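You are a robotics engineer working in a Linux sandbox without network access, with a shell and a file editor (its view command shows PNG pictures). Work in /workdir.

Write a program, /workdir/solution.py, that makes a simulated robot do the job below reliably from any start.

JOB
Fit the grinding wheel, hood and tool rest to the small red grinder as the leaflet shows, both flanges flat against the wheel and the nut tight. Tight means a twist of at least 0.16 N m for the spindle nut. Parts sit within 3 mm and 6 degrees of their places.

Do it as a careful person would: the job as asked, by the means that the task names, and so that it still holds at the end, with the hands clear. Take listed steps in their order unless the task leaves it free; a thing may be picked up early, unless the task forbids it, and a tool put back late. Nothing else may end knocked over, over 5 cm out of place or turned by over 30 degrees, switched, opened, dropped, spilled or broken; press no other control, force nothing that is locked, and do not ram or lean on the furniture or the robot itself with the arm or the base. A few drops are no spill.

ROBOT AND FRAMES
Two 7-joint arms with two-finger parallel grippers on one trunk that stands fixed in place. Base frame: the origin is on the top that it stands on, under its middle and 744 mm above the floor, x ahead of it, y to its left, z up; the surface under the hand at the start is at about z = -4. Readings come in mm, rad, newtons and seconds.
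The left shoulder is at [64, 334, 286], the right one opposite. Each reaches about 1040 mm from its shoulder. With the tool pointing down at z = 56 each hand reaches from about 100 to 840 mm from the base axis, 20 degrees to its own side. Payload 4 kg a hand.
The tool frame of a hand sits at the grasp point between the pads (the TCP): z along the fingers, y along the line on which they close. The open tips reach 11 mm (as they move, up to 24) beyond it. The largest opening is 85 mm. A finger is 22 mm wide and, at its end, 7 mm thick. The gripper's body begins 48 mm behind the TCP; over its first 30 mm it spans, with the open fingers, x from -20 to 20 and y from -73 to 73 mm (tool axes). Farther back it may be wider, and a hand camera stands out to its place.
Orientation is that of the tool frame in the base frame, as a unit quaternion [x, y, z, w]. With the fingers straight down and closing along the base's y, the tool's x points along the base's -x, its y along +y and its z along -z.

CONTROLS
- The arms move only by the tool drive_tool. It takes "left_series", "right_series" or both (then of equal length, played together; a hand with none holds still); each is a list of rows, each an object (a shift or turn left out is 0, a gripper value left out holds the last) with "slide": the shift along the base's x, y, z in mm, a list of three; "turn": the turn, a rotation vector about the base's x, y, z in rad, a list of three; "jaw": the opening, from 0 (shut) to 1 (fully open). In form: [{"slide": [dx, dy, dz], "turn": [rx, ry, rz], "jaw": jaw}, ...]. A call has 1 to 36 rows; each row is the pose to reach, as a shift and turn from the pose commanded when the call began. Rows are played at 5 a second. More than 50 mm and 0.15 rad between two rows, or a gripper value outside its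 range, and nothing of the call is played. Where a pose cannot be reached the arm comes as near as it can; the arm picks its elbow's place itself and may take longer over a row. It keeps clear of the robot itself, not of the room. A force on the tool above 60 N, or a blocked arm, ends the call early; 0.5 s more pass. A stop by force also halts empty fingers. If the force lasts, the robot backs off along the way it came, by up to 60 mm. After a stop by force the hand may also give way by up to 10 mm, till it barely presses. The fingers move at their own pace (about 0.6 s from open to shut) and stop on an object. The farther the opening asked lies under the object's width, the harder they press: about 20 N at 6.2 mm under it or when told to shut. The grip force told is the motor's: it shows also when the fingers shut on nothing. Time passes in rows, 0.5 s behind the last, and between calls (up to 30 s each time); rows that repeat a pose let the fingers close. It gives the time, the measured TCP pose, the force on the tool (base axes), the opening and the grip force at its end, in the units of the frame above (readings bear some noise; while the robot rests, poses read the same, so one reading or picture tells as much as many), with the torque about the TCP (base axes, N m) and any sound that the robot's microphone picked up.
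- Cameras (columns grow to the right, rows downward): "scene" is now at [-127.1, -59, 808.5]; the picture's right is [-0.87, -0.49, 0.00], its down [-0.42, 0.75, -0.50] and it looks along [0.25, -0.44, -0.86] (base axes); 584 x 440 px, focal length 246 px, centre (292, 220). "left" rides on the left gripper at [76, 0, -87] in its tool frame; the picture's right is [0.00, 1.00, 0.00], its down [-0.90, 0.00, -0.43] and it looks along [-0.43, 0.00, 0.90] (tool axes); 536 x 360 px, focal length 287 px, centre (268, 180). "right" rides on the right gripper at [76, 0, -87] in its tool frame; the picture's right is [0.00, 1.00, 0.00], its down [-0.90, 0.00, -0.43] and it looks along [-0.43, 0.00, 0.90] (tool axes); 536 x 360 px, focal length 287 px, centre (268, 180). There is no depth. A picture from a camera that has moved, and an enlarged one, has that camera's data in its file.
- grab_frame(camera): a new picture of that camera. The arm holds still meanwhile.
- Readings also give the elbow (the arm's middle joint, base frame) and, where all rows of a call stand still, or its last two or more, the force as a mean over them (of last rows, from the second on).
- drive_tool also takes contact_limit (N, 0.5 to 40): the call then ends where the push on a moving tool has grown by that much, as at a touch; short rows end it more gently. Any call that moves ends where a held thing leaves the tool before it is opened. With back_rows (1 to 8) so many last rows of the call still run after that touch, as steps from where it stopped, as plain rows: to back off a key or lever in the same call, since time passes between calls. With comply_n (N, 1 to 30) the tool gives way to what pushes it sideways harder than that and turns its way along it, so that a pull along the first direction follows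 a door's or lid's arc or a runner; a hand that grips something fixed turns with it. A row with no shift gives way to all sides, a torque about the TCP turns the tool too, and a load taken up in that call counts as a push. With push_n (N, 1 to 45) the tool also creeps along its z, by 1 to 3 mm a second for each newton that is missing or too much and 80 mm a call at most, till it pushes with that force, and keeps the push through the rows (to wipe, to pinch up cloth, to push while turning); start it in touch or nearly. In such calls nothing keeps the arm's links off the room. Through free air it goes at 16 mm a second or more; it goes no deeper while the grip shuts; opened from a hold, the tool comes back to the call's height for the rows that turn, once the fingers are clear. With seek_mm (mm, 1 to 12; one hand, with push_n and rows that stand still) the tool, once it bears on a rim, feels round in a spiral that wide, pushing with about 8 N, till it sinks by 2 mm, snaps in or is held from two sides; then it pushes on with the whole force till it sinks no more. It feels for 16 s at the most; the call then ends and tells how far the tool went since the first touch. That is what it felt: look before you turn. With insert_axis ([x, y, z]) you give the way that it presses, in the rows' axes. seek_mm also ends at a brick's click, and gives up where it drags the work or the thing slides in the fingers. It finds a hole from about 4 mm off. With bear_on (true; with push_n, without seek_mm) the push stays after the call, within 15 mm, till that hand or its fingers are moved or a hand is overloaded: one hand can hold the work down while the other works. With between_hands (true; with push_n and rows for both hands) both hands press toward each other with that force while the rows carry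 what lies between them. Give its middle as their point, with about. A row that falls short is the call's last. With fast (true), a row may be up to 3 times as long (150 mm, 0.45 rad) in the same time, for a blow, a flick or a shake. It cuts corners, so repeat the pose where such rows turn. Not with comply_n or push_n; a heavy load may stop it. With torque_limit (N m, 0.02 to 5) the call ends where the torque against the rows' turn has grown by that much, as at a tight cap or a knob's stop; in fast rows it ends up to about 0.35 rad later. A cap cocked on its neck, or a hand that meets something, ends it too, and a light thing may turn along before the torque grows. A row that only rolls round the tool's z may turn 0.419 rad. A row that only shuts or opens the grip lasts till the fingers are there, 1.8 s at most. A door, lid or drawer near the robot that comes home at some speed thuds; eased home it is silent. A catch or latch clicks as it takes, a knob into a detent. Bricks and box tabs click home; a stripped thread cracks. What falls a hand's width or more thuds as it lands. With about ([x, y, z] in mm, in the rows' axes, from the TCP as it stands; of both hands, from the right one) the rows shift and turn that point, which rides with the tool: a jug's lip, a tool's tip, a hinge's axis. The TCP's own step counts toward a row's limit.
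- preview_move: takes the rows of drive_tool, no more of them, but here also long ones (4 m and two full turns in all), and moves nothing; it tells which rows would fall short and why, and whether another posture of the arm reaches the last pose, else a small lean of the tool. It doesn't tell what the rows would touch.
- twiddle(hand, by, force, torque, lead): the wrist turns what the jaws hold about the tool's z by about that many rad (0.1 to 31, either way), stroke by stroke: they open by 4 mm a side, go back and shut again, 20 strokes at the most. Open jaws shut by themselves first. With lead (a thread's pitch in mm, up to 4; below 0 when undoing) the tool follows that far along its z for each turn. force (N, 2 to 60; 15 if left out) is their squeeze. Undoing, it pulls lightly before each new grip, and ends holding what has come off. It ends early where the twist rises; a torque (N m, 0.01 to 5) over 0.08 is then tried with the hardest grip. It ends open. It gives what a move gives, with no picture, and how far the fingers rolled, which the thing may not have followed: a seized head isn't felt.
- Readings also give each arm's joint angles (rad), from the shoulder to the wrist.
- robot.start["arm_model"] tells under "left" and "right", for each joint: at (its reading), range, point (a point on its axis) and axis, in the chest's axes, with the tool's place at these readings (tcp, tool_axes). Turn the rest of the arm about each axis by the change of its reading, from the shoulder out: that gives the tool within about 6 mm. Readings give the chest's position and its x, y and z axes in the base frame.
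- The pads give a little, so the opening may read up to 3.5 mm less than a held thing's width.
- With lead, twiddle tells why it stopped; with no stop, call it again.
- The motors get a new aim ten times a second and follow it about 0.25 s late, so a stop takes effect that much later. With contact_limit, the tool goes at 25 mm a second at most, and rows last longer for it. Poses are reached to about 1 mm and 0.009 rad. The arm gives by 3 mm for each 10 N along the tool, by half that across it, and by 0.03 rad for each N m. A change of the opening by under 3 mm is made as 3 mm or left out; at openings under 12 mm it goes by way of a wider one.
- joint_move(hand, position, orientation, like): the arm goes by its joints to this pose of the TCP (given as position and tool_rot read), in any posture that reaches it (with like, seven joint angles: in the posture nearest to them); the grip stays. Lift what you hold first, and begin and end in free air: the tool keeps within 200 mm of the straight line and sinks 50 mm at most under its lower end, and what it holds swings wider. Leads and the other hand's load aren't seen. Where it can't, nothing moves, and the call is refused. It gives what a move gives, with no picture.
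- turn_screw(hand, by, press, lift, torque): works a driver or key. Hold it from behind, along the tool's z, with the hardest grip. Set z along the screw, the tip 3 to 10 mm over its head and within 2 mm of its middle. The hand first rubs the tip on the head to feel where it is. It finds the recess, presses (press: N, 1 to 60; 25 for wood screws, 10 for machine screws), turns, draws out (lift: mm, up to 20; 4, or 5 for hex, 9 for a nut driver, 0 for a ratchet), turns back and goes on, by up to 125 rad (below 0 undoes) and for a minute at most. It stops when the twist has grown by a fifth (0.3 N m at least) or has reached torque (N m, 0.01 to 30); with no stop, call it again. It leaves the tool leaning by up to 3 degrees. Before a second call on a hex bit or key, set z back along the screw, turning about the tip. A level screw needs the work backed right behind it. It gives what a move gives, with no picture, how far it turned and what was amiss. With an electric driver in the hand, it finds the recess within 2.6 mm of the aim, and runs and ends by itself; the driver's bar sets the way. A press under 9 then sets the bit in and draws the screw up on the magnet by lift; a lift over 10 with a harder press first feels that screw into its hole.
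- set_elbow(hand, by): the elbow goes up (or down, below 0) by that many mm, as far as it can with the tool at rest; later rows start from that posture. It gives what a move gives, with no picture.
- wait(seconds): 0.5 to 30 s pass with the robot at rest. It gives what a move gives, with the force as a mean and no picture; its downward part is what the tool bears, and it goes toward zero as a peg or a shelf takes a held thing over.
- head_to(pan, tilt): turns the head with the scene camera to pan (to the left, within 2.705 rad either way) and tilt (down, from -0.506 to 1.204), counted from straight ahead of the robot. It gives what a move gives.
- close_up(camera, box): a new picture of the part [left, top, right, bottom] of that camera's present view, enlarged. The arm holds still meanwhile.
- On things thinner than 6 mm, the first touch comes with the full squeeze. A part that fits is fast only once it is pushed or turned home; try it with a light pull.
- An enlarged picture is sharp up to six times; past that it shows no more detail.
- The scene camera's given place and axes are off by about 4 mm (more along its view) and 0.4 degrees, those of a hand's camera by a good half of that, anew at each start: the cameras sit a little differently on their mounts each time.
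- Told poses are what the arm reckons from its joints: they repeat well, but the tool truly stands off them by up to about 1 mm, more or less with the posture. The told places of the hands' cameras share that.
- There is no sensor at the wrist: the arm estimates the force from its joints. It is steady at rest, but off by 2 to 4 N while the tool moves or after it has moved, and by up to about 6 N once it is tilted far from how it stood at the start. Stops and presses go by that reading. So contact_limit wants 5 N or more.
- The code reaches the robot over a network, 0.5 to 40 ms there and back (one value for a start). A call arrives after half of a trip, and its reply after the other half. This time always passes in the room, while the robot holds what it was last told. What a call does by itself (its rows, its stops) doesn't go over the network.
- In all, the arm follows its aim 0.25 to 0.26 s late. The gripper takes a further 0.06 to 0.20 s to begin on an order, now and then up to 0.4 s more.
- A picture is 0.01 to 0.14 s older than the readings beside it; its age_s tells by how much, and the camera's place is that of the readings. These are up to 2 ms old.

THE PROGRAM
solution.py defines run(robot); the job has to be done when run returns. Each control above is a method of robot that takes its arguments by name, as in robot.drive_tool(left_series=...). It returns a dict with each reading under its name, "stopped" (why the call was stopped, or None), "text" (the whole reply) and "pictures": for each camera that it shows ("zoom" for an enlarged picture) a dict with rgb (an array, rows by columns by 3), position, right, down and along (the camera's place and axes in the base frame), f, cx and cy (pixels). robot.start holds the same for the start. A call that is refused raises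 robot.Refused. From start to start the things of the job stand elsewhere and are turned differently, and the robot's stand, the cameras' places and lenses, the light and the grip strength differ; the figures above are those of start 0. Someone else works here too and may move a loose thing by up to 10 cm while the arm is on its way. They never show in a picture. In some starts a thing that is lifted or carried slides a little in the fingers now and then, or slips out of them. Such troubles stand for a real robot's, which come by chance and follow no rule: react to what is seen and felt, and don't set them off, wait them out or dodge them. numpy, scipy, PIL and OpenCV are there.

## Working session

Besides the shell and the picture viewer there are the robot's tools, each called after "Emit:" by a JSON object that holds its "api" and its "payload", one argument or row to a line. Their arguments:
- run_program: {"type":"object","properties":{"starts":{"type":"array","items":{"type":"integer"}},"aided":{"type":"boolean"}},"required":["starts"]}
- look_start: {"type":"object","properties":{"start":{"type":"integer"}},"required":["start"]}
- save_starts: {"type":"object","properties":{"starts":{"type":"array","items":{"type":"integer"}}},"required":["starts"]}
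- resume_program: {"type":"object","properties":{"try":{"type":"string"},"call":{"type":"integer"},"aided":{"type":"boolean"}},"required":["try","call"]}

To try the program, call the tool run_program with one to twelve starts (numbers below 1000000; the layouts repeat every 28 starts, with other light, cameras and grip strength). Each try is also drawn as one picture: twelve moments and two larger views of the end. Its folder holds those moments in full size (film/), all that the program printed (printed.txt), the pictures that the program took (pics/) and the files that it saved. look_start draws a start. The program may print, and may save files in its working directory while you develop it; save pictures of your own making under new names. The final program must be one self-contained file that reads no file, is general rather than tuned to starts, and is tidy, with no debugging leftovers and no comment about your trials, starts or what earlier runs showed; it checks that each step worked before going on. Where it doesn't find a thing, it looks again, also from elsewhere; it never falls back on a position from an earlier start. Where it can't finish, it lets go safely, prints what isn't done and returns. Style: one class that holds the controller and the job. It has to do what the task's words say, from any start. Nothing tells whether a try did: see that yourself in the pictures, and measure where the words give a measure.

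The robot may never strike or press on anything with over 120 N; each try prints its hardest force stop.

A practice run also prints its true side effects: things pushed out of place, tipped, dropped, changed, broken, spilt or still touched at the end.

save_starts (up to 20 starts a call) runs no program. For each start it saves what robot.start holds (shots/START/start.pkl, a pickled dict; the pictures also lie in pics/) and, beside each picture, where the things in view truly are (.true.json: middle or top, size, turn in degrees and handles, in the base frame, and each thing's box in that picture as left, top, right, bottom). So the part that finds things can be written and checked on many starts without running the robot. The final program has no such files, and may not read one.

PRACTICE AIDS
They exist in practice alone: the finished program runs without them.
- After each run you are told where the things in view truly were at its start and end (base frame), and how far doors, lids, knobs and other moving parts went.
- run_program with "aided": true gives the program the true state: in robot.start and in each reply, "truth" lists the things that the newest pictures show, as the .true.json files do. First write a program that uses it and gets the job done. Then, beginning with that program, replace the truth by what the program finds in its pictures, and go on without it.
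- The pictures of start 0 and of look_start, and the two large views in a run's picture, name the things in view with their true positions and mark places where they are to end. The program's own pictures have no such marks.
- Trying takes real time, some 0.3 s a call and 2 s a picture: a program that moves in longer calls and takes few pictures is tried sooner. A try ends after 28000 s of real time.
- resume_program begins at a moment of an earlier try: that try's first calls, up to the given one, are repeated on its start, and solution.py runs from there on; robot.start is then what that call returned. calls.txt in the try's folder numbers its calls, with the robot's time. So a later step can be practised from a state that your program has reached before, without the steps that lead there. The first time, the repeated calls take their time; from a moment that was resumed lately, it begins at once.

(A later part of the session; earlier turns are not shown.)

View /workdir/runs/082_start277/film.png

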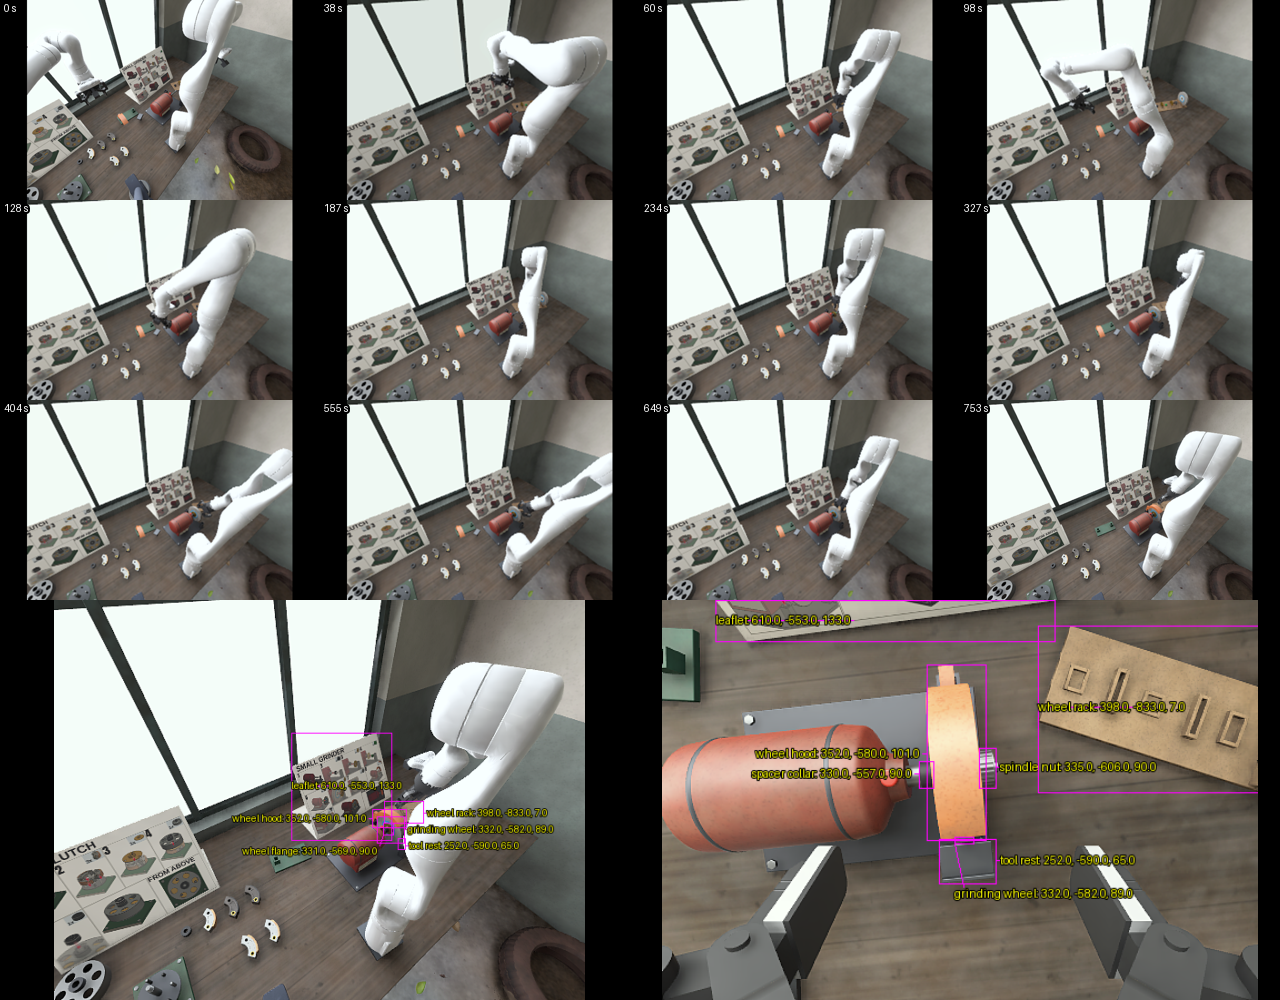

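View /workdir/runs/082_start280/film.png

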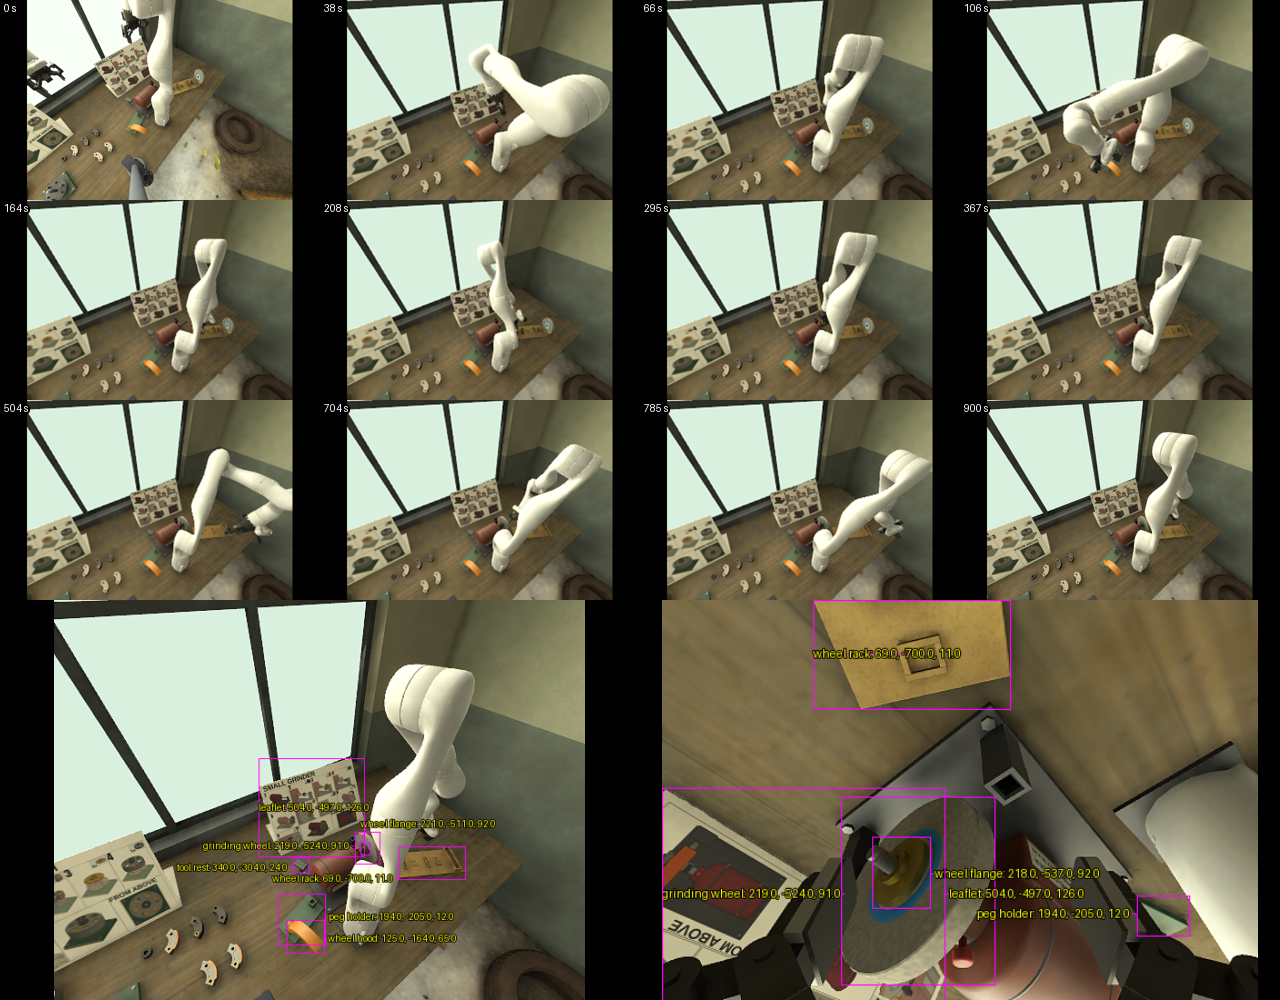

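```bash
cd /workdir && ls src && wc -l src/* && sed -n 520,1010p solution.py
```

```text
a_geom.py
b_shape.py
c_kit.py
d_vision.py
e_arm.py
f_grasp.py
g_job.py
   95 src/a_geom.py
  116 src/b_shape.py
  121 src/c_kit.py
  280 src/d_vision.py
  107 src/e_arm.py
  115 src/f_grasp.py
  998 src/g_job.py
 1832 total
                for view, miss in zip(views, (1, 0))]

    values, counts = fit(scene, (5, 5, 10, lean, lean, 0.1, 1), np.geomspace(3, 0.25, 6))
    likeness = min(resemblance(*entry) for entry in scene(values))
    return evidence(counts) + 120 * likeness, likeness, scene(values)[1][2]


def cue_maps(view, slack, bench):
    """Maps of where edges of eight directions lie within slack pixels, followed by one for each tint."""
    tone = view["tone"]
    across, down = cv2.Sobel(tone, -1, 1, 0) / 4, cv2.Sobel(tone, -1, 0, 1) / 4
    spot = cv2.getStructuringElement(cv2.MORPH_ELLIPSE, (2 * int(slack) + 1,) * 2)
    maps = []
    for cos, sin in ((np.cos(angle), np.sin(angle)) for angle in np.arange(8) * np.pi / 8):
        slope = (np.linalg.norm(across * cos + down * sin, axis=2)
                 - 1.5 * np.linalg.norm(down * cos - across * sin, axis=2)).clip(0)
        near = cv2.GaussianBlur(cv2.dilate(slope ** 2 / (slope ** 2 + 0.08 ** 2), spot), (0, 0), slack / 2)
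        maps.append(near - 0.8 * cv2.blur(near, (int(12 * slack),) * 2))
    grid = np.stack(np.meshgrid(np.arange(4, tone.shape[1], 8), np.arange(4, tone.shape[0], 8)), -1)
    ground = on_level(view, grid, bench + 36)
    clear = in_sight(view, ground)
    close = clear & (np.linalg.norm((ground - view["camera"][:3, 3])[..., :2], axis=-1) < 600)
    ground_tone = np.median(tone[4::8, 4::8][close | ~close.any()], 0)
    maps += [cv2.GaussianBlur(((tone - ground_tone) @ tint).clip(0, 1), (0, 0), slack / 2) - 0.3
             for tint in TINTS.values()]
    corners = cv2.cornerMinEigenVal(tone.mean(2), int(5 * slack))
    maps.append((corners / 0.002).clip(0, 1) - 0.3)
    maps = np.array(maps, np.float32) * cv2.resize(clear.astype(np.float32), tone.shape[1::-1])
    maps[:, [0, -1]] = 0
    return maps


def cues(view, members, pose, count=70):
    """Points of a thing in the base frame, each with the number of the map that should show it."""
    edges, paints = [], []
    for model, local in members:
        placed = pose @ local
        points, tangents = outline(model, carry(inverse(placed), view["camera"][:3, 3]))
        along = project(view, carry(placed, points + 0.1 * tangents)) - project(view, carry(placed, points))
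        direction = np.round(np.arctan2(along[:, 0], -along[:, 1]) * 8 / np.pi) % 8
        edges.append(np.column_stack([carry(placed, points), direction]))
        paints.append(np.column_stack([carry(placed, model["paint"][:, :3]), model["paint"][:, 3] + 8]))
    edges = np.vstack(edges)
    return edges[np.linspace(0, len(edges) - 1, count).astype(int)], np.vstack(paints)


def search(view, members, stances, bench, slack, centre, radius, keep=5):
    """The likeliest poses of a thing that stands within radius of centre in one of the stances, which
    are its poses at x = y = 0. Slack is the search's grain in mm."""
    eye, height = view["camera"][:3, 3], view["rgb"].shape[0]
    zoom = view["f"] / np.linalg.norm(eye - (*centre[:2], bench))
    slack = max(slack, 1.5 / zoom)
    maps = cue_maps(view, slack * zoom, bench)
    maps = maps.reshape(-1, maps.shape[2])
    back = inverse(view["camera"])
    tiles = int(np.ceil(4 * radius / (eye[2] - bench)))
    strips = np.array_split(np.arange(-radius, radius + 1, 1.2 * slack), tiles)
    found = []
    for xs, ys in itertools.product(strips, repeat=2):
        places = np.stack(np.meshgrid(xs + centre[0], ys + centre[1], [0.0]), -1).reshape(-1, 3)
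        places = places[np.linalg.norm(places[:, :2] - centre[:2], axis=1) <= radius]
        places = places[in_sight(dict(view, screens=()), places + bench * Z)][:32000]
        if not len(places):
            continue
        middle = places.mean(0)
        offsets = ((places - middle) @ back[:3, :3].T).astype(np.float32)
        for stance in stances:
            edges, paints = cues(view, members, shift(*middle) @ stance)
            rows = np.vstack([edges, paints])
            weights = np.r_[np.full(len(edges), 1 / len(edges)), np.full(len(paints), 0.5 / len(paints))]
            x, y, z = offsets.T[:, :, None] + carry(back, rows[:, :3]).T[:, None].astype(np.float32)
            scale = np.float32(view["f"]) / np.maximum(z, 1)
            across = x * scale + np.float32(view["centre"][0] - 0.5)
            down = (y * scale + np.float32(view["centre"][1] - 0.5)).clip(0, height - 1)
            scores = cv2.remap(maps, across, down + (height * rows[:, 3]).astype(np.float32),
                               cv2.INTER_NEAREST) @ weights.astype(np.float32)
            found.append((scores.max(), shift(*places[scores.argmax()]) @ stance))
    return distinct(found, keep, 4 * slack)


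def bare_places(view, bench):
    """Places round which the view shows nothing but the bench, each with the radius that is free."""
    span = np.arange(-300, 301, 5)
    grid = np.stack(np.meshgrid(span, span, [0]), -1)[:, :, 0] + on_level(view, view["centre"], bench)
    seen, tone = in_sight(dict(view, screens=()), grid), sample(view["tone"], project(view, grid))
    light = tone.mean(-1)
    hue = tone - light[..., None]
    plain = (seen & (np.linalg.norm(hue - np.median(hue[seen], 0), axis=-1) < 0.09)
             & (np.abs(light - cv2.blur(light, (5, 5))) < 0.1) & (np.abs(light - np.median(light[seen])) < 0.4))
    free = 5 * cv2.distanceTransform(np.pad(plain, 1).astype(np.uint8), cv2.DIST_L2, 3)[1:-1:6, 1:-1:6]
    return np.column_stack([grid[::6, ::6][free > 45], free[free > 45]])


# ---------------------------------------------------------------- the robot

UPPER_ARM, FOREARM, HAND, FULL_OPENING = 420.8, 314.3, 309.6, 85.0
JOINT_SIGNS = {"right": np.array([1, 1, -1, 1, -1, 1, -1]), "left": np.array([-1, 1, 1, 1, 1, 1, 1])}
SWIVELS = np.linspace(-1.0, 1.0, 11)
TRUNK = model_of(block((-80, -48, 0), (50, 48, 170)) + block((-200, -25, 170), (25, 25, 700))
                 + block((-260, -110, 700), (-40, 110, 900)))
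COLUMN = model_of(drum(0, 50, 700, 50) + drum(0, 75, 8, 75))
BENCH = model_of(block((-3000, -3000, -100), (3000, 3000, 0)))


def tip_reach(width):
    """How far the finger tips stand beyond the TCP at this opening."""
    return np.sqrt(57.5 ** 2 - (width / 2 - 5.7) ** 2) - 33.4


@functools.lru_cache(None)
def fingers(width):
    """The gripper as its own camera sees it, in the tool's frame."""
    tip, half, pieces = tip_reach(width), width / 2, []
    for side in (-1, 1):
        inner, seam, outer, root = side * half, side * (half + 1.6), side * (half + 6.65), tip - 37.5
        for y in (inner, seam, outer):
            pieces += line((11, y, root + 1), (11, y, tip - 3), 2)
        pieces += line((-11, inner, root + 12), (-11, inner, tip - 3), 2)
        pieces += line((-8, inner, tip), (8, inner, tip), 2) + line((-10, inner, root), (10, inner, root), 2)
        for z in (root, tip - 3.45):
            pieces += line((11, seam, z), (11, outer, z), 1)
        for x, near, far, low, high in ((11, 0, 6.65, root, tip), (9, 6.65, 14, root, tip - 17),
                                        (19.5, 3, 45, -80, root - 1)):
            y = sorted((side * (half + near), side * (half + far)))
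            pieces += block((-x, y[0], low), (x, y[1], high))
    return model_of(pieces)


def hand_balls(width):
    """Balls that wrap the hand, in the tool's frame: place, radius and the room wanted round each."""
    tip, half = tip_reach(width), width / 2
    rows = [(0, 0, z, 46, 35) for z in range(-120, -280, -48)] + [(0, 0, -HAND, 56, 35)]
    for side in (-1, 1):
        rows += [(x * wide, side * (half + y), tip - z, 1, 2)
                 for x in (-1, 0, 1) for y in (1, 6) for wide, z in ((10, 1), (10, 8), (10, 20), (10, 36))]
        rows += [(x, side * (half + 9), tip - 50, 5, 3) for x in (-14.5, 14.5)]
        rows += [(0, side * (half + 9), tip - 28, 7, 5), (0, side * (half + 15), tip - 50, 14, 6)]
        rows += [(x, side * y, -50, 2, 6) for x in (-18, 18) for y in (8, 35, 62)]
        rows += [(0, side * y, -75, 22, 12) for y in (16, 51)]
        rows += [(side * 20, 0, -98, 22, 14), (70, side * 25, -105, 28, 25)]
    return np.array(rows, float)


def roll_bend_roll(axes):
    return np.stack([np.arctan2(axes[..., 1, 2], axes[..., 0, 2]), np.arccos(axes[..., 2, 2].clip(-1, 1)),
                     np.arctan2(axes[..., 2, 1], -axes[..., 2, 0])], -1)


def solve_arm(shoulder, tools):
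    """Joint angles by tool pose and swivel of the elbow, and the wrist's distance by tool pose."""
    wrists = tools[:, :3, 3] - HAND * tools[:, :3, 2] - shoulder
    distance = np.linalg.norm(wrists, axis=1)
    span = distance.clip(110, UPPER_ARM + FOREARM - 0.01)[:, None, None]
    out = unit(wrists)[:, None]
    side = unit(np.cross(Z, out))
    along = (UPPER_ARM ** 2 - FOREARM ** 2 + span ** 2) / (2 * span)
    bow = np.cos(SWIVELS)[:, None] * np.cross(out, side) + np.sin(SWIVELS)[:, None] * side
    elbows = along * out + np.sqrt(UPPER_ARM ** 2 - along ** 2) * bow
    upper, fore = unit(elbows), unit(wrists[:, None] - elbows)
    hinge = unit(np.cross(upper, fore))
    wrist_axes = np.stack([np.cross(hinge, fore), hinge, fore], -2) @ (tools[:, None, :3, :3] * [-1, -1, 1])
    return np.concatenate([roll_bend_roll(np.stack([np.cross(hinge, upper), hinge, upper], -1)),
                           np.arccos((upper * fore).sum(-1, keepdims=True).clip(-1, 1)),
                           roll_bend_roll(wrist_axes)], -1), distance


def squeeze(room, wanted):
    """A cost that is 0 with the room wanted, 1 with none, and soars beyond."""
    lack = 1 - room / wanted
    return lack.clip(0, 1) ** 2 + (lack > 1) * (8 + 2 * lack)


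def strain(shoulder, courses):
    """How hard each course, a series of tool poses, is on the joints; and the posture to begin it in."""
    joints, distance = solve_arm(shoulder, courses.reshape(-1, 4, 4))
    joints = joints.reshape(*courses.shape[:2], len(SWIVELS), 7)
    distance = distance.reshape(*courses.shape[:2], 1)
    rolls = np.abs(np.unwrap(joints[..., 4::2], axis=1))
    cost = (squeeze(distance - 249, 35) + squeeze(726 - distance, 50) + squeeze(2.0 - joints[..., 5], 0.2)
            + squeeze(joints[..., 5] - 0.15, 0.3) + squeeze(2.98 - rolls, 0.3).sum(-1)).max(1) + SWIVELS ** 2
    return cost.min(1), joints[np.arange(len(cost)), 0, cost.argmin(1)]


def polar(shoulder, tool, last_joint):
    """A tool pose as the wrist's bearing, distance and height, and the tool's tilt and spin seen from
    there. The spin is counted the way the last joint is wound."""
    wrist = tool[:3, 3] - HAND * tool[:3, 2] - shoulder
    bearing = np.arctan2(wrist[1], wrist[0])
    facing = turn(-bearing * Z) @ tool @ DOWN
    tilt = unit(np.cross(Z, facing[:3, 2])) * np.arccos(facing[2, 2].clip(-1, 1))
    spin = wrap(heading(turn(-tilt) @ facing) + last_joint) - last_joint
    return np.array([bearing, np.hypot(*wrist[:2]), wrist[2], *tilt[:2], spin])


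def from_polar(shoulder, values):
    bearing, distance, height, tilt_x, tilt_y, spin = values
    return (shift(*shoulder) @ turn(bearing * Z) @ shift(distance, 0, height) @ turn((tilt_x, tilt_y, 0))
            @ turn(spin * Z) @ DOWN @ shift(z=HAND))


# ---------------------------------------------------------------- ways to hold the parts
# A pinch is the pose of the finger tips, with z back along the fingers, the width between them and a cost.

Grasp = collections.namedtuple("Grasp", "tool width cost")
Plan = collections.namedtuple("Plan", "hand grasp start goal final")
ROLLS = (0, *np.outer((0.15, 0.3, 0.5, 0.75, 1.05, 1.4, 1.75, 2.1, 2.45, 2.8), (-1, 1)).ravel(), np.pi)
APPROACH = np.array([shift(z=-back) for back in (130, 45, 0)])
ACROSS = turn(np.pi / 2 * Z)
PLAY = 10


def by_corner(x, lean):
    """Finger tips that slant to a round part's axis, with their leading corner at x."""
    return shift(x, 0, 8 * (lean - 0.8)) @ turn(lean * Y) @ shift(x=11)


def ring_pinches(name, size):
    part = PARTS[name]
    free = min((BOARD + part.radius - part.pocket[3]) * size - 2.4, 8)
    square = [(shift(x=out) @ turn(lean * Y) @ shift(z=-over), part.width, (out / 11) ** 2 + (8 - over) / 6)
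              for out in (0, 3, 6, 9, 11) for lean in (0, -0.2, 0.2, -0.4, 0.4) for over in {8, free, 0.7 * free}]
    pinches = square + [(ABOUT_FACE @ tips, width, cost + 2) for tips, width, cost in square if "flange" in name]
    pinches += [(shift(np.mean(part.faces) * size, 0, over) @ ACROSS, np.ptp(part.faces), 4) for over in (-3, 3)]
    rim = min(np.abs(part.faces)) * size
    for flip, face in zip((ABOUT_FACE, ALONE), part.faces):
        bites = [(-rim - 2.5, part.width, 1.5), (1.1 - rim, part.width, 1.2 + 2 / rim)]
        bites.append((rim + 1.1, 24.2, 2.3) if abs(face) * size > rim + 4 else (max(rim - 6, -rim), part.width, 2.3))
        if "flange" in name or flip is ALONE:
            pinches += [(flip @ by_corner(x, lean), width, cost)
                        for x, width, cost in bites for lean in (0.55, 0.8, 1.05, 1.28)]
    return pinches


def wheel_pinches(size):
    """By its faces; or, for a wheel that lies, between its rim and its bore."""
    return ([(flip @ shift(z=out * size) @ ACROSS, 16, (out - 30) / 10)
             for out in (30, 44) for flip in (ALONE, ABOUT_FACE)]
            + [(shift(y=side * size) @ by_corner(8 * size - 5, 0.8), 53, 2) for side in (-36, 36)])


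def site_pinches(sites, size):
    """From all round each site, which is a pose with y along the closing line, a width and a cost."""
    return [(rigid(sized(size) @ site) @ turn(angle * Y) @ shift(aside, 0, -depth) @ flip, width,
             cost + abs(aside) / 30 + (17 - depth) ** 2 / 200)
            for site, width, cost in sites for angle in np.arange(24) * np.pi / 12
            for aside in (0, -6, 6) for depth in (5, 11, 17) for flip in (ALONE, ABOUT_FACE)]


HOOD_SITES = ([(shift(0, SOCKET_Y, 8) @ ACROSS, 12, 0), (shift(0, SOCKET_Y, -25), 12, 1.5)]
              + [(turn(angle * X) @ shift(y=71) @ ACROSS, 32, 1 + angle) for angle in (0.5, 0.9, 1.3)]
              + [(turn(angle * X) @ shift(x, y), width, 2 + angle) for angle in (0.4, 1.1, 1.8)
                 for x, y, width in ((14, 72.1, 3.8), (-15, 63.8, 20.5))])
REST_SITES = ([(shift(z=-4) @ ACROSS, 48, 0), (shift(0, -10, -3) @ ACROSS @ turn(np.pi / 24 * Y), 48, 0.5)]
              + [(shift(x, 0, -4), 32, 0.4 + abs(x) / 20) for x in (0, -19, 19)]
              + [(shift(0, 0.5, -40) @ side, 12, 1) for side in (ALONE, ACROSS)]
              + [(shift(x, y, -5) @ turn(np.pi / 2 * X), 10, 1.5) for x, y in ((0, 10), (-17, 3), (17, 3))])


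@functools.lru_cache(None)
def grasps(name, size):
    """Ways to hold a part, with the tool's pose given in the part's frame."""
    if name in STACK:
        pinches = wheel_pinches(size) if name == "wheel" else ring_pinches(name, size)
    else:
        pinches = site_pinches(HOOD_SITES if name == "hood" else REST_SITES, size)
    if name == "hood":  # its shell would hide the peg from a camera on that side
        pinches = [(tips, width, cost + (tips[1, 0] < 0)) for tips, width, cost in pinches]
    found = [Grasp(tips @ DOWN @ shift(z=-tip_reach(width * size)), width * size, cost)
             for tips, width, cost in pinches]
    points = size * PARTS[name].model["edge"][:, :3]

    def clear(grasp):
        x, _, z = carry(inverse(grasp.tool), points).T
        return (z > -42 - (np.abs(x) - 45).clip(0)).all() and all(
            gaps(fingers(grasp.width + play), grasp.tool, points).min() > 1.4 for play in (4, PLAY))

    return found if name in STACK else list(filter(clear, found))


def in_grip(model, pose, width):
    """Whether a part at this pose in the tool's frame reaches the pads, and stays out of the rest of the gripper."""
    points = carry(pose, model["edge"][:, :3])
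    x, y, z = points.T
    at_pads = (np.abs(x) < 13) & (np.abs(np.abs(y) - width / 2) < 2.5) & (z < tip_reach(width) + 1)
    return at_pads.any() and gaps(fingers(width), ALONE, points).min() > -4


def likenesses(name, pose):
    """The poses in which a part looks the same as in this one, the upright ones first."""
    if name not in STACK:
        return np.array([rigid(pose)])
    level = rigid(pose) @ turn(np.arctan2(-pose[2, 1], pose[2, 2]) * X)
    flips = [ALONE] if "flange" in name else [ALONE, ABOUT_FACE]
    return np.array([level @ flip @ turn(roll * X) for roll in ROLLS for flip in flips])


def attitudes(name, tumbled=False):
    """But for its heading: the usual ways a part rests, the steady ones first; or else all ways it may lean."""
    if name in STACK:
        leans = (0, 0.2, 0.45, 0.8, 1.2, 1.57) if tumbled else (0, 0.9, 1.57)
        return [turn(lean * Y) for lean in (*leans, *np.negative(leans[1:] if "flange" in name else ()))]
    if tumbled:
        return [turn(lean * Y) @ turn(roll * X) for lean in np.linspace(-np.pi / 2, np.pi / 2, 7)
                for roll in np.linspace(0, 2 * np.pi, int(11.5 * np.cos(lean)) + 1, endpoint=False)]
    if name == "hood":
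        return [turn(spin) for spin in (0.768 * X, 1.57 * Y, -1.57 * Y, 0 * X, -2.4 * X)]
    return [turn(spin) for spin in (0 * X, 1.35 * X, -1.35 * X, 1.17 * Y, -1.17 * Y, -3 * X)]


def standing(model, attitude):
    """The pose in which a model in this attitude stands on z = 0, with its middle over the origin."""
    middle, low = carry(attitude, model["middle"]), carry(attitude, model["edge"][:, :3]).min(0)
    return shift(-middle[0], -middle[1], -low[2]) @ attitude


# ---------------------------------------------------------------- the job

COARSE, FINE = (5, 3, 2, 1.2, 0.7, 0.4), (2, 1.3, 0.8, 0.5, 0.3, 0.15)
IMPOSSIBLE, REGRASP, GENTLE, TIGHT = 9, 3, 14, 0.16
READY = shift(360, 0, 120) @ DOWN
Held = collections.namedtuple("Held", "name pose width")


class Trouble(Exception):
    """A step did not work."""


class Stuck(Trouble):
    """The arm does not get where it should."""


class Hopeless(Trouble):
    """No further try would help."""


MISHAPS = (Trouble, ValueError)  # the latter comes from pictures that nothing can be made of


class Fitter:
    """Drives the robot, keeps track of where things are, and does the job."""

    def __init__(self, robot):
        self.robot, self.state = robot, robot.start
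        self.hand, self.parked, self.held = HANDS[0], set(), None
        self.aim = {hand: self.tool(hand) for hand in HANDS}
        self.shoulder = {hand: np.array([*robot.start["arm_model"][hand]["point"][0][:2], 0])
                         + robot.start["chest position"] for hand in HANDS}
        self.home = {hand: polar(self.shoulder[hand], self.aim[hand], 0)[0] for hand in HANDS}
        self.lens = {hand: inverse(self.aim[hand]) @ view_of(robot.start["pictures"][hand])["camera"]
                     for hand in HANDS}
        self.mount = {camera: np.eye(4) for camera in (*HANDS, "scene")}
        self.size, self.bench, self.racked = 1.0, -4.0, list(STACK)
        self.things = {"bench": (BENCH, shift(z=self.bench)), "trunk": (TRUNK, np.eye(4))}
        self.open_room, self.bare, self.blocked, self.regrasps = np.zeros(len(COMPASS)), [], [], []
        for hand in HANDS:
            self.things[hand] = (COLUMN, shift(*self.shoulder[hand][:2]) @ turn(-np.pi / 2 * Y))
            self.note_open([self.shoulder[hand], self.aim[hand][:3, 3], -200 * X])

    # ------------------------------------------------------------ moving

    def call(self, control, **arguments):
        try:
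            reply = getattr(self.robot, control)(**arguments)
        except self.robot.Refused as refusal:
            raise Stuck(f"{control} was refused: {refusal}") from refusal
        if "right_position" in reply:
            self.state = reply
        return reply

    def tool(self, hand=None):
        hand = hand or self.hand
        return pose_of(self.state[hand + "_position"], Rotation.from_quat(self.state[hand + "_tool_rot"]).as_matrix())

    def reading(self, name):
        return np.float64(self.state[f"{self.hand}_{name}"])

    def lag(self):
        """The shift and turn by which the tool stands off its aim."""
        return difference(self.aim[self.hand], self.tool())

    def play(self, poses, opening=None, **feeling):
        """Drives the working hand through the poses. Only a move that feels its way may end early."""
        jaw = {} if opening is None else {"jaw": float(min(opening / FULL_OPENING, 1))}
        for first in range(0, len(poses), 36):
            steps = [difference(self.aim[self.hand], pose) for pose in poses[first:first + 36]]
            steps = [(slide.round(1), spin.round(3)) for slide, spin in steps]  # the robot takes them no finer
            rows = [{"slide": slide.tolist(), "turn": spin.tolist(), **jaw} for slide, spin in steps]
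            stopped = self.call("drive_tool", **{self.hand + "_series": rows}, **feeling)["stopped"]
            self.aim[self.hand] = self.tool() if stopped else nudged(self.aim[self.hand], *steps[-1])
            if self.held and abs(self.reading("gripper_width") - self.held.width) > 1.5:
                self.held = self.held._replace(width=self.reading("gripper_width"))
                raise Trouble(f"the {self.held.name} has slipped")
            if stopped and not feeling:
                raise Stuck(stopped)
            if stopped:
                return

    def move(self, goal, step=40, **options):
        """Drives the working hand to the goal in a straight line, by so many mm a row."""
        start = self.aim[self.hand]
        slide, spin = difference(start, goal)
        count = int(max(np.linalg.norm(slide), 290 * np.linalg.norm(spin)) / step) + 1
        self.play([nudged(start, slide * k / count, spin * k / count) for k in range(1, count + 1)], **options)

    def slide(self, way, **options):
        self.move(nudged(self.aim[self.hand], way), **options)

    def jaw(self, opening):
        self.play([self.aim[self.hand]], opening)

    def by_joints(self, goal, joints):
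        stopped = self.call("joint_move", hand=self.hand, position=goal[:3, 3].tolist(),
                            orientation=Rotation.from_matrix(goal[:3, :3]).as_quat().tolist(),
                            like=(joints * JOINT_SIGNS[self.hand]).tolist())["stopped"]
        self.aim[self.hand] = self.tool() if stopped else goal
        if stopped:
            raise Stuck(stopped)

    def posture(self, course):
        """Joint angles for the first pose of a course, with the upper arm not rolled over."""
        joints = strain(self.shoulder[self.hand], np.array([course]))[1][0]
        if abs(joints[2]) > np.pi / 2:
            joints[:3] = wrap(joints[0] + np.pi), -joints[1], wrap(joints[2] + np.pi)
        return joints

    def right_wrist(self):
        """Turns a wrist that has bent backward over to its usual side, in free air."""
        if self.reading("joint angles")[5] < 0:
            self.slide(max(250 - self.tool()[2, 3], 0) * Z, step=GENTLE)
            self.fold(self.aim[self.hand], self.posture([self.aim[self.hand]]))

    def travel(self, course, opening=None):
        """Takes the working hand up, round its shoulder and down to the first pose of a course."""
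        self.right_wrist()
        shoulder, goal, joints = self.shoulder[self.hand], course[0], self.posture(course)
        last_joint = self.reading("joint angles")[6] * JOINT_SIGNS[self.hand][6]
        ends = [(self.aim[self.hand], last_joint), (goal, joints[6])]

        def arc(level, hump, sag, sway, count):
            start, end = (polar(shoulder, shift(z=max(level - pose[2, 3], 0)) @ pose, last) for pose, last in ends)
            values = np.linspace(start, end, count)
            values[:, :3] += np.outer(np.sin(np.linspace(0, np.pi, count)), (sway, -sag * values[:, 1].mean(), hump))
            return [from_polar(shoulder, row) for row in values]

        shapes = np.array([(level, hump, *bow) for level in np.geomspace(55, 480, 14) for hump in (0, 130)
                           for bow in ((0, 0), (0.25, 0), (-0.3, 0), (0, 0.3), (0, -0.3))])
        arcs = np.array([arc(*shape, 14) for shape in shapes])
        crowding = self.crowding(arcs, hand_balls(self.held.width if self.held else FULL_OPENING) + (0, 0, 0, 6, 15))
        if self.held:
            crowding += self.crowding(shift(z=-12) @ arcs, self.load_balls())
        stretch = strain(shoulder, arcs.reshape(-1, 1, 4, 4))[0].reshape(len(arcs), -1)
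        tightest = crowding.max(1).clip(min(crowding[0, [0, -1]].max(), 1))
        best = np.argmin(tightest + crowding.mean(1) + 0.3 * (stretch.mean(1) + stretch.max(1).clip(1))
                         + np.abs(shapes) @ (0.002, 0.002, 0.2, 0.3))
        step = GENTLE if self.held or tightest[best] > 0.8 else 40
        strides = np.linalg.norm([difference(*pair) for pair in itertools.pairwise(arc(*shapes[best], 21))], axis=2)
        poses = arc(*shapes[best], int(20 * (strides * (1, 300)).max() / step) + 2)
        try:
            self.move(poses[0], step)
            self.call("set_elbow", hand=self.hand, by=400)  # an elbow left to one side winds the shoulder up
            self.play(poses[1:], opening)
            self.arrive(self.posture([poses[-1], *course]))
            self.move(goal, step)
            self.arrive(joints)
        except Stuck:
            self.blocked.append(goal)
            raise

    def arrive(self, joints):
        """Finishes by the joints a move that fell short, unless something is in the way."""
        (slide, spin), force = self.lag(), self.reading("contact_force")
        if np.linalg.norm(force) > 22:
            self.move(nudged(self.tool(), 30 * unit(force)), GENTLE)
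            raise Stuck("something is in the hand's way")
        if np.linalg.norm(slide) > 2.2 or np.linalg.norm(spin) > 0.03:
            goal, self.aim[self.hand] = self.aim[self.hand], self.tool()
            self.by_joints(goal, joints)

    def fold(self, goal, joints):
        """Goes through free air by the joints, or in a straight line where the robot finds no such way."""
        try:
            self.by_joints(goal, joints)
        except Stuck:
            self.move(goal)

    def park(self):
        """Folds the working arm up over its column, on the side where it began."""
        base = shift(*self.shoulder[self.hand]) @ turn(self.home[self.hand] * Z)
        if self.parked or self.aim[self.hand][2, 3] < 300:
            self.travel([base @ READY])
        self.fold(base @ shift(z=UPPER_ARM) @ turn(0.3 * Y) @ shift(z=FOREARM) @ turn(1.8 * Y)
```

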